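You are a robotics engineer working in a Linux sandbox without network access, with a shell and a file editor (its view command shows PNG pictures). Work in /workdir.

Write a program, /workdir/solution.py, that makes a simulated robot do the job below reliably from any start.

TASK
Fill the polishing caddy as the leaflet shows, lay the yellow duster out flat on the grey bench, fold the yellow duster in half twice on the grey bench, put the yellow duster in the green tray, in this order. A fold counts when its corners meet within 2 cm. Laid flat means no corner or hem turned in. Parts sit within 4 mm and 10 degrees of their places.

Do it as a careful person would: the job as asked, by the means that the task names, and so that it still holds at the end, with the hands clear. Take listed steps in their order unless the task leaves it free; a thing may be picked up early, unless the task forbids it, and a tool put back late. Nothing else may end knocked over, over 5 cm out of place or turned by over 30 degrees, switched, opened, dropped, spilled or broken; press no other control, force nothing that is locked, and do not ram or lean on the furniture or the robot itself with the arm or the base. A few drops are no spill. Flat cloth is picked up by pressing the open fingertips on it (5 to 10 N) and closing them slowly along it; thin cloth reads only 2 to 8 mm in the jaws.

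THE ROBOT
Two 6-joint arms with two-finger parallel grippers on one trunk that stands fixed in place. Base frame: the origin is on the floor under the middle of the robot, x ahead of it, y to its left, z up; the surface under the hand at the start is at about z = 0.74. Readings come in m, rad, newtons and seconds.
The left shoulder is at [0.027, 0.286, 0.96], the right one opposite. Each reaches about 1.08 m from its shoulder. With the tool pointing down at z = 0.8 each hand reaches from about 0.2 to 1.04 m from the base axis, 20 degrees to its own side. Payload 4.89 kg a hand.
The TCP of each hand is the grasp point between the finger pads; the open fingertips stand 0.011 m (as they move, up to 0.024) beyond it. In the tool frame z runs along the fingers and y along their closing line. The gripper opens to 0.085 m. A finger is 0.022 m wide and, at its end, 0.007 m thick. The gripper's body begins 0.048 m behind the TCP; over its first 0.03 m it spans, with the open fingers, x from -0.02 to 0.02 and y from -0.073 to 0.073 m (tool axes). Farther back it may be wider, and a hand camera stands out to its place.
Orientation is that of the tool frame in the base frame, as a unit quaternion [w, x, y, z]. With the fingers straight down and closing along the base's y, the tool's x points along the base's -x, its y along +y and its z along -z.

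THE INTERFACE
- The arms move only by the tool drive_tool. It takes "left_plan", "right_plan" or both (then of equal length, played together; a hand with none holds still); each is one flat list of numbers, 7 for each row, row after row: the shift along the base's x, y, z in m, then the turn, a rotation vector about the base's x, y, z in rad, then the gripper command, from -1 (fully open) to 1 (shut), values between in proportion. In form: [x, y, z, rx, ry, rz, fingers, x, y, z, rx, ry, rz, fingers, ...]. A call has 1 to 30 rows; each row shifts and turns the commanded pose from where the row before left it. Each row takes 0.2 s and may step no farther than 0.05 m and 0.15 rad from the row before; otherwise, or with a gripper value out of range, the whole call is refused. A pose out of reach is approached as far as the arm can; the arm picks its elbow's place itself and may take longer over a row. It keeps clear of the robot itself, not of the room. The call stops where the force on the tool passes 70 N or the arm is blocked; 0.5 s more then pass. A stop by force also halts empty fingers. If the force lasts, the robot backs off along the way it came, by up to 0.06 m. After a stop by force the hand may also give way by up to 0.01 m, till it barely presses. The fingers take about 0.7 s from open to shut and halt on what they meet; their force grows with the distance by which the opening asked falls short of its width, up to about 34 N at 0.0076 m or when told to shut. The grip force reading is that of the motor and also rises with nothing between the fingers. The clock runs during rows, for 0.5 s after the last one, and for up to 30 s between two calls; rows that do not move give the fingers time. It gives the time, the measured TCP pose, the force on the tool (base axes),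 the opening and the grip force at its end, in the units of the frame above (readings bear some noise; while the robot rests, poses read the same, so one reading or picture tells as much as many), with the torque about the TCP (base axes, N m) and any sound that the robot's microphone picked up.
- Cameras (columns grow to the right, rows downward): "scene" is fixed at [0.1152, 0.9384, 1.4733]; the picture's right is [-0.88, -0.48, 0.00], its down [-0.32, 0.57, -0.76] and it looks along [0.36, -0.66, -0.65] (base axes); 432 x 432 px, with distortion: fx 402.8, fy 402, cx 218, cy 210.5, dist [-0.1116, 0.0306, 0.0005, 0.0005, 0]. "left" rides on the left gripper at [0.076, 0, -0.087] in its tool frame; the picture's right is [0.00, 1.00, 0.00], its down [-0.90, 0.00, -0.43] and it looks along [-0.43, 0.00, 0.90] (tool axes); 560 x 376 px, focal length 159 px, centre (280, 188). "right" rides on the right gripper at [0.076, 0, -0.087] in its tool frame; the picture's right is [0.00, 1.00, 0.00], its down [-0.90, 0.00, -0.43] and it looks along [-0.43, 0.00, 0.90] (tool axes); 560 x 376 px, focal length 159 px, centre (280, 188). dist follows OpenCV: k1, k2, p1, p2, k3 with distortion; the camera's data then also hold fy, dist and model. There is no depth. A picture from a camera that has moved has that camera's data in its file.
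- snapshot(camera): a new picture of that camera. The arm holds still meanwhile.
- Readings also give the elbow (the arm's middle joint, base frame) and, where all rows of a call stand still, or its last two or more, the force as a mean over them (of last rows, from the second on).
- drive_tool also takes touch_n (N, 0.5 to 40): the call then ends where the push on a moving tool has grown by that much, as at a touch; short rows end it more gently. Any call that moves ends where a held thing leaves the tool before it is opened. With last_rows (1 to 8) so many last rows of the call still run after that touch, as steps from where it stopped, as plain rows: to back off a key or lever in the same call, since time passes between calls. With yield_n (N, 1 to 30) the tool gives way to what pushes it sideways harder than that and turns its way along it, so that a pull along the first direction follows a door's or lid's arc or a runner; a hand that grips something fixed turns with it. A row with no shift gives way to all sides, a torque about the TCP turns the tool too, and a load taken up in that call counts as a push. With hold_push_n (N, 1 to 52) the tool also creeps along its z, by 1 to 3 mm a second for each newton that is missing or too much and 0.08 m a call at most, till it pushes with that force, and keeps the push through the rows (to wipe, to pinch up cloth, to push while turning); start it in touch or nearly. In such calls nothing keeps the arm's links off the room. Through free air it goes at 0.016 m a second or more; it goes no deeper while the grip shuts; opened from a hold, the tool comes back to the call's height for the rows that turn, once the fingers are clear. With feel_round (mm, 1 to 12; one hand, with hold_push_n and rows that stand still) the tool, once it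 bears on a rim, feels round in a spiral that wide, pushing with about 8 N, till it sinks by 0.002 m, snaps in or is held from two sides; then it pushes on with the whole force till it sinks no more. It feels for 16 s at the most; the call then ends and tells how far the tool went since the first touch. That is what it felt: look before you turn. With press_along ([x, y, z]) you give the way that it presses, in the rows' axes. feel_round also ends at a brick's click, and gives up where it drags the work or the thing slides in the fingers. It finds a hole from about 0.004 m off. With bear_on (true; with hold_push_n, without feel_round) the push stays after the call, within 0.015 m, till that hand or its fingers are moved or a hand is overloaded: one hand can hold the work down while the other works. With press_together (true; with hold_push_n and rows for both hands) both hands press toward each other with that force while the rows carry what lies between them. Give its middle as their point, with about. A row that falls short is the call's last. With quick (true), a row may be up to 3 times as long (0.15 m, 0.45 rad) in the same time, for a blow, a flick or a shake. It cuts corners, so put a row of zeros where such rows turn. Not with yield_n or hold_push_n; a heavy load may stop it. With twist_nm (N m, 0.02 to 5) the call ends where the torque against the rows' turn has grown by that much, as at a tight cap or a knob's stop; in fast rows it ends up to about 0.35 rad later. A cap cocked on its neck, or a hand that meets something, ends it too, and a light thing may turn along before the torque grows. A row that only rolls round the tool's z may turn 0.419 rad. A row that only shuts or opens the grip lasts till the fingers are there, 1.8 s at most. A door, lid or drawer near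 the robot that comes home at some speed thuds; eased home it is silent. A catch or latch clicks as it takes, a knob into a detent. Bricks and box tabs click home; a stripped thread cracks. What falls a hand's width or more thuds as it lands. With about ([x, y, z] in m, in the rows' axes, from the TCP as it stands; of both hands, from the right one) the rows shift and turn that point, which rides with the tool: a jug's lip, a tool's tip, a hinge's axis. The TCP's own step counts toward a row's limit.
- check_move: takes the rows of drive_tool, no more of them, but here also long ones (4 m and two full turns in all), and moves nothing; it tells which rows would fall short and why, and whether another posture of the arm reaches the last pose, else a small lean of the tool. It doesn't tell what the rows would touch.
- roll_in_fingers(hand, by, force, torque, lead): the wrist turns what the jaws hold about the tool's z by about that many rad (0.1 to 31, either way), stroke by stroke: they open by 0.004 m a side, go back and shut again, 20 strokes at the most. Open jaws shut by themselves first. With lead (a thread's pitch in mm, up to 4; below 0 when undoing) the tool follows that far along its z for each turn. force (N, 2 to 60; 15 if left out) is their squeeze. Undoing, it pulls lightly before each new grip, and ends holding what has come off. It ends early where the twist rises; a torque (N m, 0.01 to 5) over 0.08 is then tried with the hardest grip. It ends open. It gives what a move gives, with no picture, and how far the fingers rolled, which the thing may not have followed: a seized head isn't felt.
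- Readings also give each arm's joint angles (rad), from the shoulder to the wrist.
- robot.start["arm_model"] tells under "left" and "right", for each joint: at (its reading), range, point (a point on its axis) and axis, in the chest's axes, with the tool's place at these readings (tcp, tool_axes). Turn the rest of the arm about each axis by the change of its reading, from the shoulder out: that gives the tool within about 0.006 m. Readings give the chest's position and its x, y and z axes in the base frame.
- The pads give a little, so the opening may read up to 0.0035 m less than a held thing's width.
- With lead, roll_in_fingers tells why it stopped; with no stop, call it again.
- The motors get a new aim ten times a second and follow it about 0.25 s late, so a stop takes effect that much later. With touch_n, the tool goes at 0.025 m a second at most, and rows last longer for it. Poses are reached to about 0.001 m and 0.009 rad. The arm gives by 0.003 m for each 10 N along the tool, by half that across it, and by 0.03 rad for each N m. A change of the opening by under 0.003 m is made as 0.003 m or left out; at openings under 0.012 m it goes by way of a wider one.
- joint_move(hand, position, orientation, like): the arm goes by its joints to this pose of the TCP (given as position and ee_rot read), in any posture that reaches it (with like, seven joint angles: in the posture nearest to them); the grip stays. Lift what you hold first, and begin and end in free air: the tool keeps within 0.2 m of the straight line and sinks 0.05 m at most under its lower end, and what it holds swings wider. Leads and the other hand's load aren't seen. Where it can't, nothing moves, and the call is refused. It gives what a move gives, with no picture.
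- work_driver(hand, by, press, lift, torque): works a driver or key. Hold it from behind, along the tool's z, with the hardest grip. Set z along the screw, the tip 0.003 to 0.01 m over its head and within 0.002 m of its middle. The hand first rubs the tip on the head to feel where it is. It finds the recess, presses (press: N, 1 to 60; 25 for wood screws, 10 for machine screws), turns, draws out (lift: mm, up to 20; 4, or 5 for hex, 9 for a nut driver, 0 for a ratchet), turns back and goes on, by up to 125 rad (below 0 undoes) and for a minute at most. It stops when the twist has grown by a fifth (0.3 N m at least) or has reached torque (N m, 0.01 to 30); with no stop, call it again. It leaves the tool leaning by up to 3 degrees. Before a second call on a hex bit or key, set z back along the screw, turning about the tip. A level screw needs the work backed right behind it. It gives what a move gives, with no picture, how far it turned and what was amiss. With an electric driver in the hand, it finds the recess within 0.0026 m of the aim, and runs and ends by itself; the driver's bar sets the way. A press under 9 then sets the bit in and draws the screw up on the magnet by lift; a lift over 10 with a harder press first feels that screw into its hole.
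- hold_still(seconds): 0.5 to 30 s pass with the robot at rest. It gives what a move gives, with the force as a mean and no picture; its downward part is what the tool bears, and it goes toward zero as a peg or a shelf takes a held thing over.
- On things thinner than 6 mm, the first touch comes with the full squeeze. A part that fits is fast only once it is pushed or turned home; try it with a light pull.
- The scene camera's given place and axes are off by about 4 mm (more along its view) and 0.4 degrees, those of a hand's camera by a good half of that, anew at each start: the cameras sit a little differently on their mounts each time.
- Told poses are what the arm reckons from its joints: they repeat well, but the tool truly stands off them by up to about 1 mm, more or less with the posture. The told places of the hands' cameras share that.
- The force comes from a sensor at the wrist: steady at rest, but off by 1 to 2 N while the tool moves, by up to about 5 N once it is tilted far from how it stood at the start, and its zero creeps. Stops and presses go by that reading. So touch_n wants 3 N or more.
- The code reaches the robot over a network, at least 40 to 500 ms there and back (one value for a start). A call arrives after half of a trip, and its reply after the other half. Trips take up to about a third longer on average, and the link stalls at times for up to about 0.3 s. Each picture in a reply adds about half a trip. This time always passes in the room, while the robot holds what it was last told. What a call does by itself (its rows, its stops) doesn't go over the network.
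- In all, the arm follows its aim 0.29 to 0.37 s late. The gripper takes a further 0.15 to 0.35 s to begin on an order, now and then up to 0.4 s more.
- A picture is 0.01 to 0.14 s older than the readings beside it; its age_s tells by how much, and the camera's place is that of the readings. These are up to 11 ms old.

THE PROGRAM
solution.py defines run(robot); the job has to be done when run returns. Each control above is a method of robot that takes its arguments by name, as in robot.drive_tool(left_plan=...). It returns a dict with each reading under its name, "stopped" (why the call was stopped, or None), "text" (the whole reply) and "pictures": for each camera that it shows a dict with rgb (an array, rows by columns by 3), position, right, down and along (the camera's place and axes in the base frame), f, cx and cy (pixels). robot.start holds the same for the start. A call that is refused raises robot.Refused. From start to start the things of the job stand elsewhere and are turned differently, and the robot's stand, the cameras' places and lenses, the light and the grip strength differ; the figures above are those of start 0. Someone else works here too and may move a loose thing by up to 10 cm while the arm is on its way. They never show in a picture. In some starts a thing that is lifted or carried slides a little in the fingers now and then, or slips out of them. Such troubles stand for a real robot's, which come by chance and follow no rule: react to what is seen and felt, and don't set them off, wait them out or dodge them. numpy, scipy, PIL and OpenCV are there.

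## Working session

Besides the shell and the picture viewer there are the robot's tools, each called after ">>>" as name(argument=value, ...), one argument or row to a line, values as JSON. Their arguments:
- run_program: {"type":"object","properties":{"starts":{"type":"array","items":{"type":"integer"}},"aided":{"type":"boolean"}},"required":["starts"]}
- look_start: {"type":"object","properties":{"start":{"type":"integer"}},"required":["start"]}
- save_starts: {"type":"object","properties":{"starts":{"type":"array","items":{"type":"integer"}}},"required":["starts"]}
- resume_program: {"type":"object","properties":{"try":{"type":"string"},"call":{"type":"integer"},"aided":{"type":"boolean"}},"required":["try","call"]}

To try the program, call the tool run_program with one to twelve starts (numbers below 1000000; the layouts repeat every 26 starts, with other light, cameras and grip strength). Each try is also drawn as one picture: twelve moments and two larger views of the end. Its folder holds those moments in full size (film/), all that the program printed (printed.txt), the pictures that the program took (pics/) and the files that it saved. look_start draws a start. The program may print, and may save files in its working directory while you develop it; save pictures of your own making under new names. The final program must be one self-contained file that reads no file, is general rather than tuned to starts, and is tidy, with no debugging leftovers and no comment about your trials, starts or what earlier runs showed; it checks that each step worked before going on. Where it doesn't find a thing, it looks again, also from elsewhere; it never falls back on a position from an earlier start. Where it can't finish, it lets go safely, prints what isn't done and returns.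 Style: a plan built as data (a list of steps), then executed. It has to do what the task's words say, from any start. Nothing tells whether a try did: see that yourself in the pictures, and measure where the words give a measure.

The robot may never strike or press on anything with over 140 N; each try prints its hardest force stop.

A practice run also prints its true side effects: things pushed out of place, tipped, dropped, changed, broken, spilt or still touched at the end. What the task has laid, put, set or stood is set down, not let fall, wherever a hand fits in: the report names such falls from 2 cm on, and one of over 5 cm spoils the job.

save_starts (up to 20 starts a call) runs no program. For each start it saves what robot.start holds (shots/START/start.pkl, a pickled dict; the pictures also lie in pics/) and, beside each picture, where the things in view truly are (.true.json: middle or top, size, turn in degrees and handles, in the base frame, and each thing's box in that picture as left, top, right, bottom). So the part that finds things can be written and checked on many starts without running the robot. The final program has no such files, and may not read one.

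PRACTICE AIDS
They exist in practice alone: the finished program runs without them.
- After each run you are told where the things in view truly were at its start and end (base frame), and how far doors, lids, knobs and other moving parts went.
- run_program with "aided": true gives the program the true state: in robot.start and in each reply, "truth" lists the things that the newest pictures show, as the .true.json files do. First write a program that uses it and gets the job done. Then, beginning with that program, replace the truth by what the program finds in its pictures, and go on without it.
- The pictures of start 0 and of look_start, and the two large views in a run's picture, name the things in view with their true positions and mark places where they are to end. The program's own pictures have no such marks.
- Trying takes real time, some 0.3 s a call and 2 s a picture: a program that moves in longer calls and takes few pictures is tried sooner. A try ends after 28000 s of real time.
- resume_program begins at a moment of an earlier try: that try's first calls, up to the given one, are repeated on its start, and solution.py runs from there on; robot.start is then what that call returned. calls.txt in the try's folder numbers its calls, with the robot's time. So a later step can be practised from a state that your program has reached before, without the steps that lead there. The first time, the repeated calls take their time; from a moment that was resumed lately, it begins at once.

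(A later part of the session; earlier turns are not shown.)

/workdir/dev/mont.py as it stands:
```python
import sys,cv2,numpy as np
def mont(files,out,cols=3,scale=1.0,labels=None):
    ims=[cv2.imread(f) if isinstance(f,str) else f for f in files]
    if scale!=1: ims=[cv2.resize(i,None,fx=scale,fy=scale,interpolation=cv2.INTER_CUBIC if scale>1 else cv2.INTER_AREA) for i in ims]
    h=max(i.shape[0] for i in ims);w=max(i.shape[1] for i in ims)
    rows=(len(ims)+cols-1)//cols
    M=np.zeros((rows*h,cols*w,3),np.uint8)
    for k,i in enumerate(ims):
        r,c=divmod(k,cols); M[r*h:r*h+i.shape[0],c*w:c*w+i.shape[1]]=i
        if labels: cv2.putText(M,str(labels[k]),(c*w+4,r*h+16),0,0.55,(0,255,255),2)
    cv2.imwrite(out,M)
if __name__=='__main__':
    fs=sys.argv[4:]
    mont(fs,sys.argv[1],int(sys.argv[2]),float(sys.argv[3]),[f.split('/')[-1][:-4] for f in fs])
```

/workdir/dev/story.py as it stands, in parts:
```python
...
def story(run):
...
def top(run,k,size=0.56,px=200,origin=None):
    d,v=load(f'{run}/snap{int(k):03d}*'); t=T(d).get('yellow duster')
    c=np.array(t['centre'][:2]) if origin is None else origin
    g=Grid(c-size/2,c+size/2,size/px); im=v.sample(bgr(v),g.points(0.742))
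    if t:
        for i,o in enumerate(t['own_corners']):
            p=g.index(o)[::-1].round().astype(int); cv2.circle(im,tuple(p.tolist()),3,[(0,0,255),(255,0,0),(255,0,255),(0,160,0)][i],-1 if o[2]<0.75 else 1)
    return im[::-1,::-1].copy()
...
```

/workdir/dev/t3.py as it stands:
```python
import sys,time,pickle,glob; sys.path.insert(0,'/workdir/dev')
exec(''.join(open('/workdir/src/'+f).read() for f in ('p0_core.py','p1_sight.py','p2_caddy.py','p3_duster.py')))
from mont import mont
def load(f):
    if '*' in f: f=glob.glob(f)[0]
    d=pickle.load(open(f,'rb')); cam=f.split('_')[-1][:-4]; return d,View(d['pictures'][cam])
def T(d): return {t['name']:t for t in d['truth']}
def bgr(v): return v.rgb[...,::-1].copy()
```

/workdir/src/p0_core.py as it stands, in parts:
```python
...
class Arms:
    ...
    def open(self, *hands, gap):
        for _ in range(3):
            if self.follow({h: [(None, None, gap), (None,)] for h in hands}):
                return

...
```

```bash
cd /workdir && python dev/story.py 0 '065_*' 2>&1 | cut -c1-2600
```

```text
065_start26 |SLIDE_TRAY (069:0.26) |UNCOVER_HEM (070:0.26) pinch False 0.0012 (071:0.29) pinch 0.0028 H=0.243 H=0.277 H=0.269 H=0.233 H=0.263 (077:0.29) pinch 0.0028 0.0024 S=0.239 (078:0.3) (079:0.3) pinch 0.0024 0.0024 S=0.251 (080:0.56) (081:0.56) pinch 0.0024 0.0024 S=0.244 (082:0.3) (083:0.3) pinch False 0.0012 0.0024 (084:0.3) pinch 0.0024 0.0024 H=0.197 H=0.205 H=0.201 H=0.177 H=0.213 (090:0.2) pinch 0.002 H=0.345 H=0.355 H=0.371 H=0.395 H=0.397 (096:0.24) pinch 0.0016 0.004 S=0.332 (097:0.56) (098:0.56) pinch 0.0024 0.0036 S=0.186 (099:0.53) (100:0.53) pinch 0.0024 0.0036 S=0.270 (101:0.29) (102:0.3) pinch 0.0024 0.0036 H=0.231 H=0.235 H=0.237 H=0.237 H=0.245 (108:0.27) pinch 0.002 !! lay_flat  no hem came free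 |LET_GO (112:0.22) |UNCOVER_HEM (113:0.22) pinch 0.002 H=0.341 H=0.333 H=0.355 H=0.331 H=0.377 (119:0.33) pinch 0.002 0.0024 S=0.360 (120:0.5) (121:0.5) pinch 0.002 0.0024 S=0.233 (122:0.63) (123:0.63) |SHAKE_OUT pinch 0.0024 0.0024 S=0.291 (124:0.71) (125:1.0) (126:1.0) (127:1.0) (128:1.0) |SHAKE_OUT pinch 0.0024 0.0024 S=0.290 (129:0.76) (130:1.0) (131:1.0) (132:1.0) (133:1.0) (134:1.0) (135:1.0) (136:1.0) |SHAKE_OUT pinch 0.0024 0.0024 S=0.288 (137:0.71) (138:1.0) (139:1.0) (140:1.0) (141:1.0) |SHAKE_OUT pinch 0.0024 0.0024 S=0.288 (142:0.79) (143:1.0) (144:1.0) (145:1.0) (146:1.0) (147:1.0) (148:1.0) (149:1.0) |SHAKE_OUT pinch 0.0024 0.0024 S=0.287 

065_start32 |SLIDE_TRAY (081:0.2) |UNCOVER_HEM (082:0.2) pinch 0.0023 H=0.347 H=0.341 H=0.335 H=0.309 H=0.335 (088:0.29) pinch 0.0023 0.0036 S=0.332 (089:0.58) (090:0.58) pinch 0.0016 0.0032 !! spread  the duster slipped out of the fingers !! lay_flat  the duster slipped out of the fingers |LET_GO (094:0.2) |UNCOVER_HEM (095:0.2) pinch 0.0023 H=0.357 H=0.375 H=0.405 H=0.397 H=0.385 (101:0.26) pinch 0.0023 0.0023 S=0.393 (102:0.41) (103:0.41) pinch 0.0023 0.002 S=0.267 (104:0.69) (105:0.7) |SHAKE_OUT pinch 0.0023 0.0023 S=0.288 (106:0.78) (107:1.0) (108:1.0) (109:1.0) (110:1.0) (111:1.0) (112:1.0) |FOLD_ONCE (113:1.0) pinch 0.0023 0.0023 (114:0.52) |FOLD_AGAIN (115:0.52) pinch 0.0036 (116:0.25) !! fold_again  the second fold is not even |LET_GO (120:0.25) |UNCOVER_HEM (121:0.25) pinch 0.002 H=0.343 H=0.395 H=0.407 H=0.431 H=0.399 (127:0.24) pinch 0.002 0.0032 S=0.399 (128:0.47) (129:0.47) pinch False 0.0 0.0029 (130:0.49) pinch 0.0032 0.0029 S=0.246 (131:0.34) (132:0.34) pinch 0.0036 0.0029 S=0.388 (133:0.22) (134:0.22) pinch 0.0016 0.0029 H=0.201 H=0.203 H=0.205 H=0.199 H=0.217 (140:0.26) pinch 0.0016 !! hanging_length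  the duster slipped out of the fingers !! trail  the duster slipped out of the fingers !! lay_flat  the duster slipped out of the fingers |LET_GO (144:0.24) |UNCOVER_HEM (145:0.24) pinch 0.0036 H=0.315 H=0.341 H=0.333 H=0.279 H=0.321 (151:0.26) pinch 0.0032 0.0023 S=0.323 (152:0.42) (153:0.42) pinch 0.0023 0.002 S=0.281 (154:0.72) (155:0.72) |SHAKE_OUT pinch 0.0023 0.0023 S=0.278 (156:0.75) (157:1.0) (158:1.0) (159:1.0) (160:1.0) (161:1.0) (162:1.0) (163:1.0) |FOLD_ONCE (164:1.0) pinch 0.0023 0.0023 (165:0.52) |FOLD_AGAIN (166:0.52) pinch 0.0032 (167:0.28) (168:0.28) 

065_start35 [STOP w 3 (right hand): it sank and bears again, or is held fr] [STOP w 2 (right hand): the held thing left the tool; the comm] |LET_GO STEEL WOOL [STOP w 4 (right hand): the held thing left the tool; the comm] !! insert  stopped in row 4 (right hand): the held thing left the tool; the commanded pose is now the measured one !! advance  stopped in row 4 (right hand): the held thing left the tool; the commanded pose is now the measured one |LET_GO RED POT !! check  the steel wool is not in its pocket |SLIDE_TRAY (153:0.33) |UNCOVER_HEM (154:0.33) pinch 0.0024 H=0.381 H=0.363 H=0.341 H=0.339 H=0.359 (160:0.35) pinch 0.0024 0.0024 S=0.368 (161:0.49) (162:0.49) pinch 0.0024 0.0024 S=0.243 (163:0.7) (164:0.74) |SHAKE_OUT pinch 0.0024 0.0024 S=0.285 (165:0.76) (166:1.0) (167:1.0) (168:1.0) (169:1.0) (170:1.0) (171:1.0) (172:1.0) |FOLD_ONCE (173:1.0) pinch 0.0024 0.0024 (174:0.51) |FOLD_AGAIN (175:0.51) pinch 0.004 (176:0.26) (177:0.26) (178:0.26) !! straighten  the corners do not meet |LET_GO (182:0.26) |UNCOVER_HEM (183:0.26) pinch 0.0024 H=0.291 H=0.289 H=0.299 H=0.311 H=0.291 (189:0.28) pinch 0.0024 0.0109 S=0.292 (190:0.39) (191:0.39) pinch 0.0024 0.0104 S=0.214 (192:0.62) (193:0.62) pinch 0.0024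 0.0104 S=0.254 (194:0.56) (195:0.56) pinch False 0.0 0.0104 (196:0.54) pinch 0.0112 0.0104 H=0.335 H=0.363 H=0.327 H=0.341 H=0.329 (202:0.33) pinch 0.0032 0.0024 S=0.404 (203:0.5) (204:0.5) pinch 0.0024 0.0024 S=0.283 (205:0.71) (206:0.72) |SHAKE_OUT pinch 0.0024 0.0024 S=0.289 (207:0.74) (208:0.99) (209:0.99) (210:0.99) (211:0.99) (212:0.99) (213:0.99) (214:0.99) |FOLD_ONCE (215:0.99) pinch 0.0024 0.0024 (216:0.51) |FOLD_AGAIN (217:0.51) pinch 0.004 (218:0.27) (219:0.27) (220:0.26) |PUT_IN_TRAY (223:0.26) (226:0.25) |SLIDE_TRAY (233:0.26) 

065_start37 (073:0.2) |UNCOVER_HEM (074:0.2) pinch 0.0019 H=0.359 H=0.371 H=0.375 H=0.361 H=0.365 (080:0.27) pinch 0.0019 0.0026 S=0.394 (081:0.43) (082:0.43) pinch 0.0026 0.0026 S=0.282 (083:0.68) (084:0.7) |SHAKE_OUT pinch 0.0026 0.0026 S=0.286 (085:0.78) (086:1.0) (087:1.0) (088:1.0) (089:1.0) (090:1.0) (091:1.0) |FOLD_ONCE (092:1.0) pinch 0.0026 0.0026 (093:0.53) |FOLD_AGAIN (094:0.53) pinch 0.0035 (095:0.26) (096:0.26) (097:0.26) |PUT_IN_TRAY (100:0.26) (103:0.26) (106:0.26) 

065_start39 [STOP w 3 (right hand): the held thing left the tool; the comm] !! insert  stopped in row 3 (right hand): the held thing left the tool; the commanded pose is now the measured one !! advance  stopped in row 3 (right hand): the held thing left the tool; the commanded pose is now the measured one |LET_GO RED POT !! check  the cream pot is not in its pocket (120:0.21) |UNCOVER_HEM (121:0.21) pinch 0.004 H=0.337 H=0.359 H=0.317 H=0.265 H=0.315 (127:0.32) pinch 0.0032 0.0025 S=0.328 (128:0.43) (129:0.43) pinch 0.0025 0.0025 S=0.248 (130:0.66) (131:0.68) |SHAKE_OUT pinch 0.0025 0.0025 S=0.287 (132:0.76) (133:1.0) (134:1.0) (135:1.0) (136:1.0) (137:1.0) (138:1.0) |FOLD_ONCE (139:1.0) pinch 0.0025 0.0025 (140:0.51) |FOLD_AGAIN (141:0.51) pinch 0.0043 (142:0.27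) (143:0.27) (144:0.26) |PUT_IN_TRAY (147:0.26) (150:0.26) (153:0.26) 

065_start41 !! insert  it did not sink into its pocket !! advance  it did not sink into its pocket |LET_GO CREAM POT |SLIDE_TRAY (082:0.26) |UNCOVER_HEM (083:0.26) pinch 0.0032 H=0.333 H=0.349 H=0.351 H=0.203 H=0.325 (089:0.39) pinch 0.0032 0.0026 S=0.329 (090:0.54) (091:0.54) pinch 0.0026 0.0026 S=0.234 (092:0.64) (093:0.67) |SHAKE_OUT pinch 0.0026 0.0026 S=0.250 (094:0.74) (095:1.0) (096:1.0) (097:1.0) (098:1.0) (099:1.0) (100:1.0) |FOLD_ONCE (101:1.0) pinch 0.0026 0.0026 (102:0.53) |FOLD_AGAIN (103:0.53) pinch 0.0035 (104:0.25) (105:0.25) (106:0.26) !! straighten  the corners do not meet |LET_GO (110:0.26) |UNCOVER_HEM (111:0.26) pinch 0.0032 H=0.213 H=0.207 H=0.201 H=0.213 H=0.205 (117:0.23) pinch 0.0026 H=0.339 H=0.323 H=0.369 H=0.395 H=0.379 (123:0.3) pinch 0.0026 0.0026 S=0.357 (124:0.43) (125:0.43) pinch 0.0026 0.0026 S=0.187 (126:0.48) (127:0.48) pinch 0.0032 0.0026 S=0.206 (128:0.46) (129:0.46) pinch 0.0026 0.0026 H=0.367 H=0.357 H=0.367 H=0.425 H=0.421 (135:0.27) pinch 0.0026 0.0029 S=0.326 (136:0.44) (137:0.44) pinch 0.0026 0.0026 S=0.196 (138:0.66) (139:0.66) pinch 0.0013 0.0026 !! spread  the duster slipped out of the fingers !! lay_flat  the duster slipped out of the fingers |LET_GO (143:0.21) |UNCOVER_HEM (144:0.21) pinch 0.0035 H=0.319 H=0.313 H=0.303 H=0.341 H=0.291 (150:0.26) pinch 0.0035 0.0019 S=0.333 (151:0.38) (152:0.38) pinch 0.0019 0.0019 S=0.249 (153:0.26) (154:0.26) pinch 0.0029 0.0019 S=0.385 (155:0.31) (156:0.31) pinch 0.0026 0.0019 H=0.357 H=0.343 H=0.329 H=0.383 H=0.381 (162:0.3) pinch 0.0026 0.0026 S=0.338 (163:0.41) (164:0.41) pinch 0.0026 0.0026 

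065_start43 |SLIDE_TRAY (081:0.23) |UNCOVER_HEM (082:0.23) pinch 0.0044 H=0.323 H=0.327 H=0.323 H=0.361 H=0.273 (088:0.37) pinch 0.0044 0.0024 S=0.339 (089:0.27) (090:0.27) pinch 0.0024 0.0024 S=0.324 (091:0.47) (092:0.47) pinch 0.0024 0.0024 S=0.249 (093:0.6) (094:0.6) pinch 0.0024 0.0024 !! lay_flat  the right hand fell short of its aim |LET_GO !! let_go  the right hand fell short of its aim !! find_space  the right hand fell short of its aim |LET_GO !! let_go  the right hand fell short of its aim !! find_space  the right hand fell short of its aim |LET_GO !! let_go  the right hand fell short of its aim !! find_space  the right hand fell short of its aim |LET_GO !! let_go  the right hand fell short of its aim !! find_space  the right hand fell short of its aim |LET_GO !! let_go  the right hand fell short of its aim !! find_space  the right hand fell short of its aim |LET_GO !! let_go  the right hand fell short of its aim !! find_space  the right hand fell short of its aim |LET_GO !! let_go  the right hand fell short of its aim !! find_space  the right hand fell short of its aim |LET_GO !! let_go  the right hand fell short of its aim |SLIDE_TRAY 

065_start45 |SLIDE_TRAY (075:0.2) |UNCOVER_HEM (076:0.2) pinch 0.0046 H=0.307 H=0.305 H=0.293 H=0.351 H=0.325 (082:0.35) pinch 0.0038 0.0024 S=0.336 (083:0.44) (084:0.44) pinch 0.0028 0.0024 S=0.275 (085:0.71) (086:0.72) |SHAKE_OUT pinch 0.0024 0.0024 S=0.291 (087:0.77) (088:1.0) (089:1.0) (090:1.0) (091:1.0) (092:1.0) (093:1.0) |FOLD_ONCE (094:1.0) pinch 0.0024 0.0024 (095:0.53) |FOLD_AGAIN (096:0.53) pinch 0.0038 (097:0.26) (098:0.26) (099:0.26) |PUT_IN_TRAY (102:0.26) (105:0.25) |SLIDE_TRAY (112:0.26) 

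065_start47 |SLIDE_TRAY (075:0.21) |UNCOVER_HEM (076:0.21) pinch 0.0025 H=0.315 H=0.293 H=0.337 H=0.327 H=0.323 (082:0.29) pinch 0.0025 0.0015 S=0.337 (083:0.43) (084:0.43) pinch 0.0025 0.0015 S=0.216 (085:0.54) (086:0.54) pinch 0.0047 0.0015 S=0.239 (087:0.52) (088:0.52) pinch False 0.0 0.0015 (089:0.52) pinch False 0.0009 0.0015 (090:0.5) pinch 0.0043 0.0015 H=0.233 H=0.241 H=0.243 H=0.253 H=0.251 (096:0.36) pinch 0.0025 H=0.299 H=0.315 H=0.331 H=0.361 H=0.305 (102:0.33) pinch 0.0025 0.0025 S=0.296 !! outline  the duster was not found !! lay_flat  the duster was not found |LET_GO (109:0.3) |UNCOVER_HEM (110:0.3) pinch 0.0025 H=0.377 H=0.369 H=0.353 H=0.371 H=0.371 (116:0.29) pinch 0.0025 0.0025 S=0.390 (117:0.41) (118:0.41) pinch 0.0043 0.0025 S=0.189 (119:0.29) (120:0.29) pinch 0.0025 0.0025 S=0.387 (121:0.21) (122:0.21) !! take_tip  the corner lies too near the other hand !! lay_flat  the corner lies too near the other hand |LET_GO (126:0.19) |UNCOVER_HEM (127:0.19) pinch 0.0025 H=0.331 H=0.341 H=0.357 H=0.369 H=0.357 (133:0.27) pinch 0.0025 0.0025 S=0.294 (134:0.27) (135:0.27) pinch 0.0019 0.0025 S=0.225 (136:0.56) (137:0.56) pinch 0.0025 0.0025 S=0.204 (138:0.58) (139:0.58) pinch 0.0019 0.0025 !! lay_flat  the right hand fell short of its aim |LET_GO !! let_go  the right hand fell short of its aim !! find_space  the right hand fell short of its aim |LET_GO !! let_go  the right hand fell short of its aim !! find_space  the right hand fell short of its aim |LET_GO !! let_go  the right hand fell short of its aim !! find_space  the right hand fell short of its aim |LET_GO !! let_go  the right hand fell short of its aim [STOP w 2 (right hand): the force on the tool passed its limit] [STOP w 1 (left hand): the arm was blocked (forearm on the oth] !! find_space  stopped in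 row 1 (left hand): the arm was blocked (forearm on the other arm); the commanded pose is now the measured one |LET_GO !! let_go  the right hand fell short of its aim [STOP w 2 (left hand): the arm was blocked (forearm on the oth] [STOP w 2 (left hand): the arm was blocked; the commanded pose] !! find_space  stopped in row 2 (left hand): the arm was blocked; the commanded pose is now the measured one |LET_GO !! let_go  the right hand fell short of its aim [STOP w 2 (left hand): the arm was blocked (forearm on the oth] [STOP w 2 (left hand): the arm was blocked (forearm on the oth] !! find_space  stopped in row 2 (left hand): the arm was blocked (forearm on the other arm); the commanded pose is now the measured one |LET_GO [STOP w 1 (left hand): the arm was blocked (arm near the other] !!

065_start48 |SLIDE_TRAY (084:0.49) |UNCOVER_HEM (085:0.49) pinch 0.012 H=0.337 H=0.351 H=0.349 H=0.383 H=0.361 (091:0.3) pinch 0.0036 0.0028 S=0.354 (092:0.48) (093:0.48) pinch 0.0024 0.0024 S=0.277 (094:0.76) (095:0.78) |SHAKE_OUT pinch 0.0024 0.0024 S=0.290 (096:0.78) (097:1.0) (098:1.0) (099:1.0) (100:1.0) (101:1.0) (102:1.0) |FOLD_ONCE (103:1.0) pinch 0.0024 0.0024 (104:0.53) |FOLD_AGAIN (105:0.53) pinch 0.004 (106:0.26) (107:0.26) (108:0.26) |PUT_IN_TRAY (111:0.26) (114:0.25) |SLIDE_TRAY (121:0.26) 

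065_start49 !! take  the fingers did not close on it !! advance  the fingers did not close on it |LET_GO STEEL WOOL |SLIDE_TRAY (086:0.2) |UNCOVER_HEM (087:0.2) pinch 0.0024 H=0.357 H=0.339 H=0.383 H=0.379 H=0.353 (093:0.3) pinch 0.002 0.0024 S=0.401 (094:0.56) (095:0.56) pinch 0.0024 0.0024 S=0.287 (096:0.74) (097:0.8) |SHAKE_OUT pinch 0.0024 0.0024 S=0.285 (098:0.76) (099:1.0) (100:1.0) (101:1.0) (102:1.0) (103:1.0) (104:1.0) |FOLD_ONCE (105:1.0) pinch 0.0024 0.0024 (106:0.52) |FOLD_AGAIN (107:0.52) pinch 0.0032 (108:0.24) (109:0.24) (110:0.25) |PUT_IN_TRAY (113:0.25) (116:0.26) !! check_tray  the duster is not in the tray !! put_in_tray  the duster is not in the tray |LET_GO (120:0.26) (121:0.26) |UNCOVER_HEM (122:0.26) (123:0.26) pinch 0.002 H=0.383 H=0.389 H=0.391 [STOP w 8 (left hand): the held thing left the tool; the comma] !! hanging_length  stopped in row 8 (left hand): the held thing left the tool; the commanded pose is now the measured one !! trail  stopped in row 8 (left hand): the held thing left the tool; the commanded pose is now the measured one !! lay_flat  stopped in row 8 (left hand): the held thing left the tool; the commanded pose is now the measured one |LET_GO (130:0.22) |UNCOVER_HEM (131:0.22) pinch 0.0015 H=0.357 H=0.361 H=0.353 H=0.377 H=0.377 (137:0.29) pinch 0.0015 0.002 S=0.375 (138:0.4) (139:0.4) pinch 0.0024 0.002 S=0.289 (140:0.45) (141:0.45) pinch 0.0024 0.002 S=0.414 (142:0.33) (143:0.33) pinch 0.0024 0.002 H=0.307 H=0.303 H=0.329 H=0.357 H=0.327 (149:0.38) pinch 0.0024 0.002 S=0.370 (150:0.15) (151:0.15) !! take_tip  the corner lies too near the other hand !! lay_flat  the corner lies too near the other hand |LET_GO (155:0.32) |UNCOVER_HEM (156:0.32) pinch 0.0028 H=0.353 H=0.273 H=0.315 H=0.335 H=0.351 (162:0.39) pinch 0.002 0.0024 S=0.335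 (163:0.45) (164:0.45) pinch 0.0024 0.002 S=0.154 (165:0.44) (166:0.44) pinch 0.002 0.002 S=0.260 (167:0.34) (168:0.34) !! take_tip  the corner lies too near the other hand !! lay_flat  the corner lies too near the other hand |LET_GO (172:0.15) |UNCOVER_HEM (173:0.15) pinch 0.002 H=0.363 H=0.369 H=0.333 H=0.345 H=0.345 (179:0.25) pinch 0.002 0.0032 S=0.339 (180:0.37) (181:0.37) pinch 0.0024 0.0032 

065_start51 |SLIDE_TRAY (069:0.23) |UNCOVER_HEM (070:0.23) pinch 0.0032 H=0.335 H=0.349 H=0.373 H=0.381 H=0.357 (076:0.42) pinch 0.0032 0.0025 S=0.400 (077:0.49) (078:0.49) pinch 0.0025 0.0025 S=0.245 (079:0.53) (080:0.53) pinch 0.0036 0.0025 S=0.249 (081:0.47) (082:0.47) !! take_tip  the corner lies too near the other hand !! lay_flat  the corner lies too near the other hand |LET_GO (086:0.2) |UNCOVER_HEM (087:0.2) pinch 0.0022 H=0.241 H=0.247 H=0.251 H=0.227 H=0.255 (093:0.33) pinch 0.0025 H=0.333 H=0.349 H=0.321 H=0.359 H=0.357 (099:0.33) pinch 0.0025 0.0025 S=0.373 (100:0.23) (101:0.23) !! take_tip  the corner lies too near the other hand !! lay_flat  the corner lies too near the other hand |LET_GO (105:0.21) |UNCOVER_HEM (106:0.21) pinch 0.0032 H=0.221 H=0.231 H=0.209 H=0.231 H=0.225 (112:0.23) pinch 0.0025 H=0.265 H=0.267 H=0.243 H=0.277 H=0.275 (118:0.31) pinch 0.0025 0.0025 S=0.263 (119:0.31) (120:0.31) pinch 0.0025 0.0025 S=0.278 (121:0.65) (122:0.67) |SHAKE_OUT pinch 0.0025 0.0025 S=0.270 (123:0.67) (124:0.97) (125:0.97) (126:0.97) (127:0.97) (128:0.97) (129:0.97) |FOLD_ONCE (130:0.97) pinch 0.0025 0.0025 (131:0.5) |FOLD_AGAIN (132:0.5) pinch 0.0072 (133:0.29) !! fold_again  the second fold is not even |LET_GO (137:0.29) |UNCOVER_HEM (138:0.29) pinch 0.0025 H=0.359 H=0.365 H=0.325 H=0.375 H=0.347 (144:0.35) pinch 0.0025 0.0025 S=0.343 (145:0.34) (146:0.34) pinch 0.0025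 0.0025 S=0.288 (147:0.43) (148:0.43) pinch 0.0025 0.0025 S=0.379 (149:0.32) (150:0.32) pinch 0.0032 0.0025 H=0.231 H=0.231 H=0.233 H=0.235 H=0.237 (156:0.28) pinch 0.0025 H=0.355 H=0.345 H=0.339 H=0.387 H=0.363 (162:0.36) pinch 0.0025 0.0025 S=0.331 (163:0.28) (164:0.28) !! take_tip  the corner lies too near the other hand !! lay_flat  the corner lies too near the other hand |LET_GO 
```

```bash
cd /workdir && for r in runs/065_*; do echo $r; grep -E '^   (= (fold|str|put|lay_flat [01])|< outline box.*share 0\.(2[4-9]|5[0-3]))' $r/log.txt | grep -B1 '^   =' | grep -v '^--' | cut -c1-190; done
```

```text
runs/065_start26
runs/065_start32
   = lay_flat 1.0 0.747 [314, 314, 315, 317, 444, 447] [[158, -158, 0], [-157, -156, 0], [-159, 157, 0], [158, 156, 0]]
   = fold_once 0.52 0.754 [2, 3, 314, 316, 317, 319] [[-1, -160, 0], [-2, -157, -1], [1, 159, 0], [2, 157, 1]]
   < outline box [0.5239, 0.2121] 0.0 [0.1629, 0.1745] share 0.244 gaps [14, 19, 32, 5] hem False
   = fold_again FAILED 0.25 0.776 [6, 6, 7, 20, 20, 23] [[1, 5, 1], [-5, 2, 2], [7, -14, -2], [-4, 6, -2]]
   < outline box [0.5238, 0.2983] -0.045 [0.1179, 0.3586] share 0.297 gaps [27, 20, 76, 7] hem False
   = lay_flat 1.0 0.758 [307, 310, 310, 310, 430, 444] [[-157, 158, -3], [153, 152, -1], [155, -158, -6], [-151, -152, 11]]
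   = fold_once 0.52 0.752 [4, 10, 310, 313, 313, 316] [[1, 158, -3], [1, 155, 7], [-2, -158, -3], [0, -155, -3]]
   < outline box [0.5319, 0.216] 0.045 [0.1781, 0.1671] share 0.265 gaps [8, 19, 22, 4] hem False
   = fold_again 0.28 0.767 [11, 14, 19, 27, 28, 34] [[17, -4, -2], [8, 6, -4], [-9, 3, 3], [-16, -5, 4]]
runs/065_start35
   = lay_flat 1.0 0.748 [310, 314, 315, 318, 441, 448] [[-161, -158, 1], [157, -157, -1], [157, 157, -1], [-153, 157, 2]]
   = fold_once 0.51 0.75 [4, 9, 312, 315, 316, 319] [[-2, -159, -2], [0, -156, -1], [2, 160, 6], [-1, 156, -2]]
   < outline box [0.533, 0.2686] 0.008 [0.1601, 0.167] share 0.248 gaps [7, 19, 4, 7] hem False
   = fold_again 0.26 0.768 [5, 10, 10, 11, 14, 17] [[2, -5, 0], [-4, 2, 4], [7, 4, -5], [-7, -2, 2]]
   < outline box [0.5337, 0.2895] 0.011 [0.162, 0.167] share 0.249 gaps [10, 19, 5, 7] hem False
   = straighten FAILED 0.26 0.768 [8, 9, 10, 12, 13, 16] [[1, -5, 0], [-2, 3, 5], [6, 5, -5], [-7, -2, 2]]
   < outline box [0.4986, 0.2338] -0.321 [0.2299, 0.2795] share 0.525 gaps [3, 6, 51, 54] hem False
   = lay_flat 0.99 0.749 [309, 310, 316, 317, 438, 447] [[160, 156, -1], [-157, 157, -2], [-157, -159, -2], [153, -153, 5]]
   = fold_once 0.51 0.75 [3, 11, 311, 313, 317, 319] [[3, 159, 0], [1, 157, -2], [-3, -160, -3], [-1, -154, 6]]
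   < outline box [0.5314, 0.265] 0.0 [0.1583, 0.1673] share 0.248 gaps [6, 14, 9, 5] hem False
   = fold_again 0.27 0.767 [6, 11, 13, 13, 14, 15] [[5, 5, -4], [-2, -3, -3], [1, -7, 0], [-3, 6, 7]]
   < outline box [0.5314, 0.2868] -0.01 [0.1594, 0.1671] share 0.249 gaps [7, 14, 8, 6] hem False
   = straighten 0.26 0.767 [5, 11, 13, 13, 14, 16] [[5, 5, -4], [-2, -3, -3], [0, -7, -1], [-3, 6, 7]]
   < outline box [0.5311, 0.2866] -0.002 [0.159, 0.1676] share 0.247 gaps [7, 14, 9, 5] hem False
   = put_in_tray 0.25 0.773 [5, 6, 9, 15, 15, 15] [[4, 1, -5], [-1, -3, -4], [0, -6, 0], [-2, 7, 7]]
runs/065_start37
   = lay_flat 1.0 0.749 [312, 313, 314, 317, 442, 446] [[-153, -162, -1], [161, -151, -1], [155, 161, 3], [-162, 151, -1]]
   = fold_once 0.53 0.754 [5, 7, 309, 311, 316, 318] [[0, -160, -2], [1, -153, -1], [1, 158, 3], [0, 156, -2]]
   < outline box [0.5811, 0.1179] 0.019 [0.1593, 0.1647] share 0.245 gaps [6, 16, 7, 7] hem False
   = fold_again 0.26 0.767 [2, 9, 10, 10, 11, 11] [[0, -4, 0], [-4, 5, 3], [5, 4, -1], [-1, -5, -1]]
   < outline box [0.5813, 0.1351] 0.0 [0.159, 0.1638] share 0.24 gaps [8, 13, 10, 6] hem False
   = straighten 0.26 0.77 [5, 8, 10, 14, 15, 19] [[0, -4, 1], [-3, 11, 2], [5, 0, -3], [-1, -8, -1]]
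   = put_in_tray 0.26 0.774 [5, 6, 7, 22, 26, 27] [[-2, -3, 1], [2, 19, 1], [2, -7, -3], [-3, -8, 0]]
runs/065_start39
   = lay_flat 1.0 0.751 [313, 315, 318, 319, 446, 449] [[-159, -159, 0], [160, -155, 0], [159, 158, 0], [-159, 156, 0]]
   = fold_once 0.51 0.753 [4, 5, 312, 315, 316, 319] [[0, -160, -1], [2, -156, 0], [0, 159, 1], [-1, 156, -1]]
   < outline box [0.5803, 0.1139] -0.006 [0.163, 0.1641] share 0.255 gaps [4, 5, 4, 7] hem False
   = fold_again 0.27 0.756 [3, 5, 5, 9, 9, 10] [[0, -4, 0], [0, -2, 2], [4, 5, -2], [-3, 0, -1]]
   < outline box [0.5786, 0.1302] -0.041 [0.1633, 0.1663] share 0.25 gaps [5, 10, 9, 7] hem False
   = straighten 0.26 0.763 [3, 9, 10, 11, 12, 12] [[-1, -6, 0], [-5, 4, 3], [6, 3, -2], [-2, -3, -1]]
   < outline box [0.5774, 0.13] -0.038 [0.1633, 0.166] share 0.25 gaps [4, 11, 9, 6] hem False
   = put_in_tray 0.26 0.772 [2, 6, 7, 24, 25, 26] [[-2, -8, 1], [1, 18, 3], [3, -5, -2], [-3, -6, 0]]
runs/065_start41
   < outline box [0.6113, 0.1881] 0.139 [0.1761, 0.3933] share 0.507 gaps [19, 32, 60, 69] hem False
   = lay_flat 1.0 0.747 [311, 312, 314, 314, 439, 445] [[155, 155, 0], [158, -157, 0], [-156, -155, 0], [-159, 156, 1]]
   = fold_once 0.53 0.747 [3, 6, 312, 313, 317, 318] [[1, 157, 0], [1, -160, 1], [-1, -155, -1], [-2, 158, -1]]
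   < outline box [0.583, 0.1173] 0.006 [0.1658, 0.1636] share 0.244 gaps [9, 10, 12, 20] hem False
   = fold_again 0.25 0.778 [5, 16, 16, 26, 28, 41] [[19, 14, -2], [-16, -7, 3], [-2, -1, 0], [-1, -6, -2]]
   < outline box [0.5831, 0.1459] -0.022 [0.1668, 0.1644] share 0.249 gaps [10, 7, 11, 20] hem False
   = straighten FAILED 0.26 0.771 [5, 15, 16, 25, 28, 40] [[19, 13, -2], [-16, -6, 3], [-2, -1, 0], [-1, -6, -2]]
runs/065_start43
runs/065_start45
   = lay_flat 1.0 0.746 [313, 314, 314, 318, 445, 445] [[-160, -156, -1], [-156, 157, 2], [158, 156, -1], [158, -158, -1]]
   = fold_once 0.53 0.75 [2, 4, 314, 315, 316, 317] [[0, -159, -1], [-2, 157, -1], [0, 158, 0], [3, -157, 1]]
   < outline box [0.5792, 0.2128] 0.0 [0.1605, 0.1614] share 0.244 gaps [5, 14, 5, 5] hem False
   = fold_again 0.26 0.766 [3, 7, 8, 9, 16, 17] [[-1, -7, 1], [0, 1, 0], [2, 9, -3], [-2, -5, 3]]
   < outline box [0.5789, 0.2331] -0.01 [0.1619, 0.1622] share 0.245 gaps [5, 15, 5, 6] hem False
   = straighten 0.26 0.766 [4, 6, 8, 10, 16, 18] [[-1, -7, 1], [1, 1, 0], [2, 10, -3], [-1, -4, 3]]
   < outline box [0.5786, 0.2334] -0.016 [0.1621, 0.1626] share 0.247 gaps [5, 16, 5, 5] hem False
   = put_in_tray 0.25 0.773 [3, 4, 5, 5, 8, 9] [[0, -4, 1], [1, 1, 0], [1, 4, -2], [-1, -2, 3]]
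runs/065_start47
runs/065_start48
   = lay_flat 1.0 0.745 [315, 316, 317, 318, 446, 449] [[-158, -160, 0], [-160, 156, 0], [157, 160, 0], [160, -155, 0]]
   = fold_once 0.53 0.75 [2, 5, 314, 316, 317, 319] [[-1, -159, -1], [-2, 157, -1], [1, 160, 1], [0, -157, 0]]
   < outline box [0.5821, 0.1622] -0.016 [0.1637, 0.1602] share 0.244 gaps [8, 15, 4, 9] hem False
   = fold_again 0.26 0.767 [3, 8, 8, 9, 17, 17] [[-2, -6, 1], [0, 1, -1], [5, 9, -2], [-4, -5, 3]]
   < outline box [0.5833, 0.1814] -0.002 [0.1638, 0.1599] share 0.245 gaps [7, 14, 4, 9] hem False
   = straighten 0.26 0.767 [2, 9, 9, 9, 17, 17] [[-2, -6, 0], [1, 2, -1], [6, 9, -3], [-3, -5, 2]]
   < outline box [0.5823, 0.1818] -0.009 [0.163, 0.1594] share 0.244 gaps [7, 14, 4, 7] hem False
   = put_in_tray 0.25 0.773 [4, 4, 5, 5, 9, 9] [[-2, -4, 0], [0, 1, -1], [3, 3, -3], [-3, -1, 2]]
runs/065_start49
   < outline box [0.4315, 0.1893] 0.785 [0.2902, 0.3189] share 0.533 gaps [25, 189, 4, 8] hem False
   = lay_flat 1.0 0.746 [313, 314, 316, 316, 443, 447] [[-158, 158, -1], [158, 156, 4], [158, -158, -1], [-158, -155, -1]]
   = fold_once 0.52 0.756 [5, 6, 313, 314, 317, 318] [[0, 158, -2], [2, 157, 4], [1, -160, 0], [-1, -156, -2]]
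   < outline box [0.5259, 0.215] -0.016 [0.1581, 0.1672] share 0.24 gaps [4, 19, 10, 10] hem False
   = fold_again 0.24 0.777 [5, 27, 32, 41, 41, 43] [[-18, -8, 6], [-4, 29, -3], [13, -11, -3], [8, -10, -2]]
   < outline box [0.5309, 0.2525] 0.033 [0.1626, 0.1662] share 0.25 gaps [7, 16, 5, 10] hem False
   = straighten 0.25 0.78 [4, 30, 34, 37, 39, 44] [[-19, -13, -1], [-3, 28, -1], [14, -7, 0], [10, -7, 1]]
   < outline box [0.5304, 0.2523] 0.036 [0.162, 0.166] share 0.249 gaps [6, 16, 5, 9] hem False
   = put_in_tray FAILED 0.26 0.783 [5, 19, 20, 38, 42, 43] [[3, -16, 0], [-25, 16, -1], [14, 0, 2], [10, 2, 0]]
runs/065_start51
   < outline box [0.4632, 0.1083] 0.0 [0.133, 0.3221] share 0.242 gaps [70, 3, 28, 77] hem False
   = lay_flat 0.97 0.755 [294, 307, 311, 316, 433, 436] [[-159, 155, 1], [-152, -156, -2], [155, -147, 3], [157, 147, 0]]
   = fold_once 0.5 0.765 [4, 7, 305, 308, 309, 312] [[4, 155, -11], [-5, -152, 7], [-4, -156, 13], [5, 152, -8]]
   < outline box [0.5494, 0.0898] 0.574 [0.2048, 0.1893] share 0.277 gaps [10, 43, 25, 50] hem False
   = fold_again FAILED 0.29 0.789 [20, 116, 121, 128, 133, 147] [[-57, 68, -6], [-42, -78, 7], [57, 11, 3], [43, 0, -6]]
```

```bash
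cd /workdir && grep -n -B14 -m1 'fell short of its aim' runs/065_start43/log.txt | cut -c1-330; echo; grep -n -A12 -m1 'fell short of its aim' runs/065_start43/log.txt | cut -c1-400
```

```text
467-   > outline_in
468-   < outline_in box [0.4958, 0.1918] -0.064 [0.1963, 0.3137] share 0.553 gaps [6, 19, 29, 7] hem False
469-   < outline box [0.4958, 0.1918] -0.064 [0.1963, 0.3137] share 0.553 gaps [6, 19, 29, 7] hem False
470-#323 t=556.1 real=1214 drive_tool {'right_plan': 5} right:p=[0.4185, 0.0773, 0.7776] F=[-0.6, 0.8, 1.6] gap=0.0024 gf=28.7
471-   > pinch
472-#324 t=559.2 real=1222 drive_tool {'left_plan': 12} left:p=[0.5518, 0.048, 0.778] F=[-1.1, 0.3, -0.2] gap=0.04 gf=0.2
473-#325 t=560.8 real=1227 drive_tool {'left_plan': 1, 'touch_n': 4} left:p=[0.552, 0.0478, 0.7643] F=[-1.0, 0.3, 2.0] gap=0.04 gf=0.2 STOP stopped in row 1 (left hand): the force on the tool changed by as much as was asked; the commanded pose now li
474-#326 t=568.7 real=1251 drive_tool {'left_plan': 7, 'hold_push_n': 7} left:p=[0.5522, 0.0472, 0.7657] F=[-2.7, 0.5, 6.7] gap=0.0035 gf=3.0
475-#327 t=570.8 real=1259 drive_tool {'left_plan': 7} left:p=[0.5515, 0.0479, 0.7762] F=[-0.8, -0.1, -1.4] gap=0.0024 gf=29.3
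476-   < pinch True 0.0024 0.0024
477-#328 t=572.5 real=1265 drive_tool {'right_plan': 2} right:p=[0.4181, 0.0776, 0.7775] F=[-0.7, 0.6, 1.4] gap=0.0405 gf=0.1
478-#329 t=574.2 real=1271 drive_tool {'right_plan': 7} right:p=[0.3956, 0.0824, 0.8613] F=[-0.3, 0.0, 0.8] gap=0.0405 gf=0.1
479-#330 t=575.0 real=1273 drive_tool {'right_plan': 2} right:p=[0.3957, 0.0825, 0.8635] F=[-0.7, 0.2, 0.5] gap=0.0405 gf=0.0
480-#331 t=576.5 real=1278 drive_tool {'right_plan': 12} right:p=[0.3957, 0.0825, 0.8634] F=[-0.5, 0.4, 0.6] gap=0.0851 gf=0.1
481:   !! uncover_hem  the right hand fell short of its aim

481:   !! uncover_hem  the right hand fell short of its aim
482-   !! lay_flat  the right hand fell short of its aim
483-   = lay_flat FAILED 0.56 0.78 [135, 167, 260, 286, 307, 349] [[56, -149, 4], [92, 156, -9], [-38, 121, -8], [-109, -128, 12]]
484-   > let_go
485-#332 t=578.2 real=1284 drive_tool {'right_plan': 2} right:p=[0.3957, 0.0825, 0.8634] F=[-0.5, 0.4, 0.6] gap=0.0405 gf=0.1
486-#333 t=579.1 real=1287 drive_tool {'right_plan': 2} right:p=[0.3957, 0.0825, 0.8634] F=[-0.2, 0.2, 0.7] gap=0.0405 gf=0.0
487-#334 t=580.6 real=1293 drive_tool {'right_plan': 12} right:p=[0.3957, 0.0825, 0.8634] F=[-0.2, 0.2, 0.7] gap=0.0847 gf=0.0
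488-   !! let_go  the right hand fell short of its aim
489-   > find_space
490-#335 t=581.4 real=1296 drive_tool {'right_plan': 2} right:p=[0.3957, 0.0825, 0.8634] F=[-0.6, 0.1, 0.7] gap=0.0847 gf=0.0
491-#336 t=582.3 real=1300 drive_tool {'right_plan': 12} right:p=[0.3957, 0.0825, 0.8634] F=[-0.4, 0.4, 0.7] gap=0.0847 gf=0.0
492-   !! find_space  the right hand fell short of its aim
493-   > let_go
```

```bash
cd /workdir && python - <<'E'
exec(open('dev/t3.py').read())
import json
d=pickle.load(open(sorted(glob.glob('shots/*/start.pkl'))[0],'rb'))
for h in ('right',):
    m=d['arm_model'][h]; print({k:v for k,v in m.items()})
for run,ks in (('065_start43',range(86,100)),('065_start47',range(131,142))):
    for k in ks:
        f=glob.glob(f'runs/{run}/snap{k:03d}*')
        if f:
            d=pickle.load(open(f[0],'rb')); print(run,k,d['right_position'],np.round(d['right_ee_rot'],2),d['right_joint angles'],d['right_elbow'], 'L',d['left_joint angles'])
E
sed -n 329,334p runs/065_start43/calls.txt | cut -c1-300
```

```text
{'at': [0.12514, -0.0096, 0.0, 1.86279, 1.85319, 1.57062, 0.12514], 'range': [[-2.96706, 2.96706], [-1.65806, 1.95477], [0.0, 0.0], [0.03491, 2.86234], [-1.15192, 4.76475], [-2.96706, 2.96706], [-3.05433, 3.05433]], 'point': [[0.06, -0.42, 0.0], [0.0428, -0.2831, 0.0], [0.0428, -0.2831, 0.0], [0.0551, -0.4136, 0.425], [0.4286, -0.3666, 0.3157], [0.4128, -0.2406, 0.3157], [0.512, -0.2281, 0.2157]], 'axis': [[0.0, 0.0, 1.0], [-0.1247, 0.9922, 0.0], [0.0, 0.0, 0.0], [-0.1247, 0.9922, 0.0], [0.1247, -0.9922, 0.0], [-0.9922, -0.1247, 0.0001], [-0.0001, 0.0002, -1.0]], 'slides': [False, False, False, False, False, False, False], 'tcp': [0.512, -0.2281, 0.0737], 'tool_axes': [[-1.0, 0.0, 0.0001], [0.0, 1.0, 0.0002], [-0.0001, 0.0002, -1.0]]}
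065_start43 86 [0.484, -0.2051, 1.0195] [ 0.37 -0.6   0.6   0.37] [-0.323, -0.042, 0.0, 2.154, 1.552, 0.564, -2.21] [0.0449, -0.408, 1.385] L [0.361, 0.218, 0.0, 1.073, 1.293, 1.573, 1.611]
065_start43 87 [0.484, -0.2051, 1.0195] [ 0.37 -0.6   0.6   0.37] [-0.323, -0.042, 0.0, 2.154, 1.552, 0.564, -2.21] [0.0449, -0.408, 1.385] L [0.361, 0.222, 0.0, 1.072, 1.288, 1.571, 2.864]
065_start43 88 [0.606, 0.0543, 0.9808] [ 0. -0.  1. -0.] [0.531, 0.572, 0.0, 1.243, 1.813, 1.574, 0.527] [0.255, -0.2981, 1.3169] L [-0.23, 0.136, 0.0, 2.093, 2.225, 1.569, 1.018]
065_start43 89 [0.4303, 0.0242, 0.7759] [-0.08  0.7  -0.7  -0.05] [0.585, 0.517, 0.0, 2.058, 2.717, 1.438, -0.981] [0.2312, -0.2981, 1.3289] L [0.159, 0.232, 0.0, 1.59, 1.812, 1.567, 0.147]
065_start43 90 [0.4304, 0.0242, 0.7759] [-0.08  0.7  -0.7  -0.05] [0.585, 0.517, 0.0, 2.058, 2.717, 1.438, -0.981] [0.2312, -0.2981, 1.3289] L [0.162, 0.234, 0.0, 1.6, 1.829, 1.571, 0.162]
065_start43 91 [0.43, 0.0322, 0.7756] [-0.08  0.71 -0.7  -0.05] [0.597, 0.527, 0.0, 2.039, 2.709, 1.44, -0.97] [0.2329, -0.2942, 1.3269] L [0.161, 0.229, 0.0, 1.606, 1.833, 1.567, 0.164]
065_start43 92 [0.43, 0.0324, 0.7756] [-0.08  0.71 -0.7  -0.05] [0.597, 0.527, 0.0, 2.039, 2.709, 1.44, -0.97] [0.2329, -0.2942, 1.3269] L [0.162, 0.232, 0.0, 1.6, 1.827, 1.573, 0.162]
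065_start43 93 [0.4302, 0.07, 0.7755] [-0.09  0.71 -0.7  -0.06] [0.649, 0.571, 0.0, 1.958, 2.684, 1.436, -0.916] [0.2391, -0.2761, 1.318] L [0.164, 0.23, 0.0, 1.6, 1.831, 1.571, 0.168]
065_start43 94 [0.4302, 0.07, 0.7754] [-0.09  0.7  -0.7  -0.06] [0.649, 0.571, 0.0, 1.958, 2.684, 1.436, -0.916] [0.2391, -0.2761, 1.318] L [0.162, 0.232, 0.0, 1.602, 1.834, 1.569, 0.162]
065_start43 95 [0.3958, 0.0826, 0.8634] [-0.07  0.71 -0.69  0.11] [0.85, 0.431, 0.0, 1.873, 2.436, 1.798, -0.763] [0.1719, -0.282, 1.3461] L [-0.309, 0.244, 0.0, 1.532, 1.777, 1.567, -0.309]
065_start43 96 [0.3957, 0.0825, 0.8635] [-0.07  0.71 -0.69  0.11] [0.85, 0.431, 0.0, 1.873, 2.436, 1.798, -0.763] [0.1719, -0.282, 1.3461] L [-0.464, 0.22, 0.0, 1.698, 1.918, 1.569, -0.468]
065_start43 97 [0.3957, 0.0825, 0.8634] [-0.07  0.71 -0.69  0.11] [0.85, 0.431, 0.0, 1.873, 2.436, 1.798, -0.763] [0.1719, -0.282, 1.3461] L [-0.309, 0.246, 0.0, 1.531, 1.773, 1.569, -0.311]
065_start43 98 [0.3958, 0.0825, 0.8634] [-0.07  0.71 -0.69  0.11] [0.85, 0.431, 0.0, 1.873, 2.435, 1.798, -0.763] [0.1719, -0.282, 1.3461] L [-0.319, 0.162, 0.0, 1.77, 1.939, 1.567, -0.323]
065_start47 131 [0.4842, -0.2035, 1.0198] [-0.37  0.6  -0.6  -0.37] [-0.319, -0.04, 0.0, 2.154, 1.553, 0.562, -2.206] [0.0459, -0.4077, 1.3851] L [0.356, 0.213, 0.0, 1.082, 1.293, 1.567, 1.606]
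065_start47 132 [0.4842, -0.2035, 1.0198] [-0.37  0.6  -0.6  -0.37] [-0.319, -0.04, 0.0, 2.154, 1.553, 0.562, -2.206] [0.0459, -0.4077, 1.3851] L [0.356, 0.215, 0.0, 1.08, 1.292, 1.569, 2.855]
065_start47 133 [0.6038, 0.0568, 0.9802] [ 0.  0.  1. -0.] [0.536, 0.576, 0.0, 1.237, 1.808, 1.578, 0.539] [0.255, -0.296, 1.3168] L [-0.23, 0.12, 0.0, 2.089, 2.21, 1.573, 1.023]
065_start47 134 [0.4299, 0.0484, 0.7755] [-0.08  0.7  -0.7  -0.05] [0.62, 0.545, 0.0, 2.004, 2.697, 1.436, -0.944] [0.235, -0.286, 1.3229] L [0.162, 0.23, 0.0, 1.602, 1.826, 1.574, 0.169]
065_start47 135 [0.4301, 0.0483, 0.7755] [-0.08  0.7  -0.7  -0.05] [0.62, 0.545, 0.0, 2.004, 2.697, 1.436, -0.946] [0.235, -0.286, 1.3229] L [0.161, 0.225, 0.0, 1.611, 1.84, 1.573, 0.155]
065_start47 136 [0.4292, 0.0833, 0.7754] [-0.08  0.7  -0.7  -0.05] [0.672, 0.586, 0.0, 1.923, 2.665, 1.447, -0.894] [0.2401, -0.2682, 1.3139] L [0.161, 0.229, 0.0, 1.611, 1.841, 1.569, 0.161]
065_start47 137 [0.4292, 0.0833, 0.7753] [-0.08  0.7  -0.7  -0.05] [0.672, 0.586, 0.0, 1.923, 2.665, 1.447, -0.894] [0.2401, -0.2682, 1.3139] L [0.159, 0.229, 0.0, 1.604, 1.827, 1.569, 0.155]
065_start47 138 [0.4291, 0.0941, 0.7786] [-0.09  0.7  -0.7  -0.05] [0.686, 0.593, 0.0, 1.904, 2.662, 1.449, -0.876] [0.239, -0.2639, 1.3121] L [0.157, 0.227, 0.0, 1.611, 1.838, 1.564, 0.159]
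065_start47 139 [0.429, 0.0942, 0.7786] [-0.09  0.7  -0.7  -0.05] [0.686, 0.593, 0.0, 1.904, 2.662, 1.449, -0.876] [0.239, -0.2639, 1.3121] L [0.161, 0.227, 0.0, 1.609, 1.836, 1.571, 0.161]
065_start47 140 [0.3745, 0.0802, 0.9233] [-0.06 -0.69  0.72 -0.06] [0.831, 0.398, 0.0, 1.641, 1.902, 1.691, -0.689] [0.166, -0.2931, 1.3519] L [-0.311, 0.248, 0.0, 1.529, 1.772, 1.569, -0.314]
065_start47 141 [0.3745, 0.0803, 0.9233] [-0.06 -0.69  0.72 -0.06] [0.831, 0.398, 0.0, 1.641, 1.902, 1.691, -0.691] [0.166, -0.2931, 1.3519] L [-0.464, 0.215, 0.0, 1.705, 1.923, 1.571, -0.461]
329 574.2 s drive_tool
330 575.0 s drive_tool
331 576.5 s drive_tool
332 578.2 s drive_tool
333 579.1 s drive_tool
334 580.6 s drive_tool
```

```bash
cd /workdir && cat > dev/v65.py <<'E'
import sys; sys.argv=[sys.argv[0]]+sys.argv[1:]
exec(open('/workdir/dev/story.py').read().split("if __name__")[0])
# usage: v65.py size px cols run:k,k,k ...
size=float(sys.argv[1]); px=int(sys.argv[2]); cols=int(sys.argv[3]); ims=[];lab=[]
for a in sys.argv[4:]:
    r,ks=a.split(':'); run=glob.glob('runs/'+r)[0]
    o=[l for l in open(run+'/log.txt') if l.startswith('   origin')]
    o=np.array(eval(o[0][9:]))+(0.15,0) if o and size>0.45 else None
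    ks=ks.split(',')
    for k in ks:
        ims.append(top(run,k,size,px,o)[:px,:px]); lab.append(run.split('start')[1]+':'+k)
mont(ims,'view/a.png',cols,1,lab)
E
python dev/v65.py 0.56 250 6 065_start43:81,88,89,91,93,94 065_start47:75,82,83,85,87,90 065_start51:69,76,77,79,81,82 065_start26:69,77,78,80,82,96
```

```text
(no output)
```

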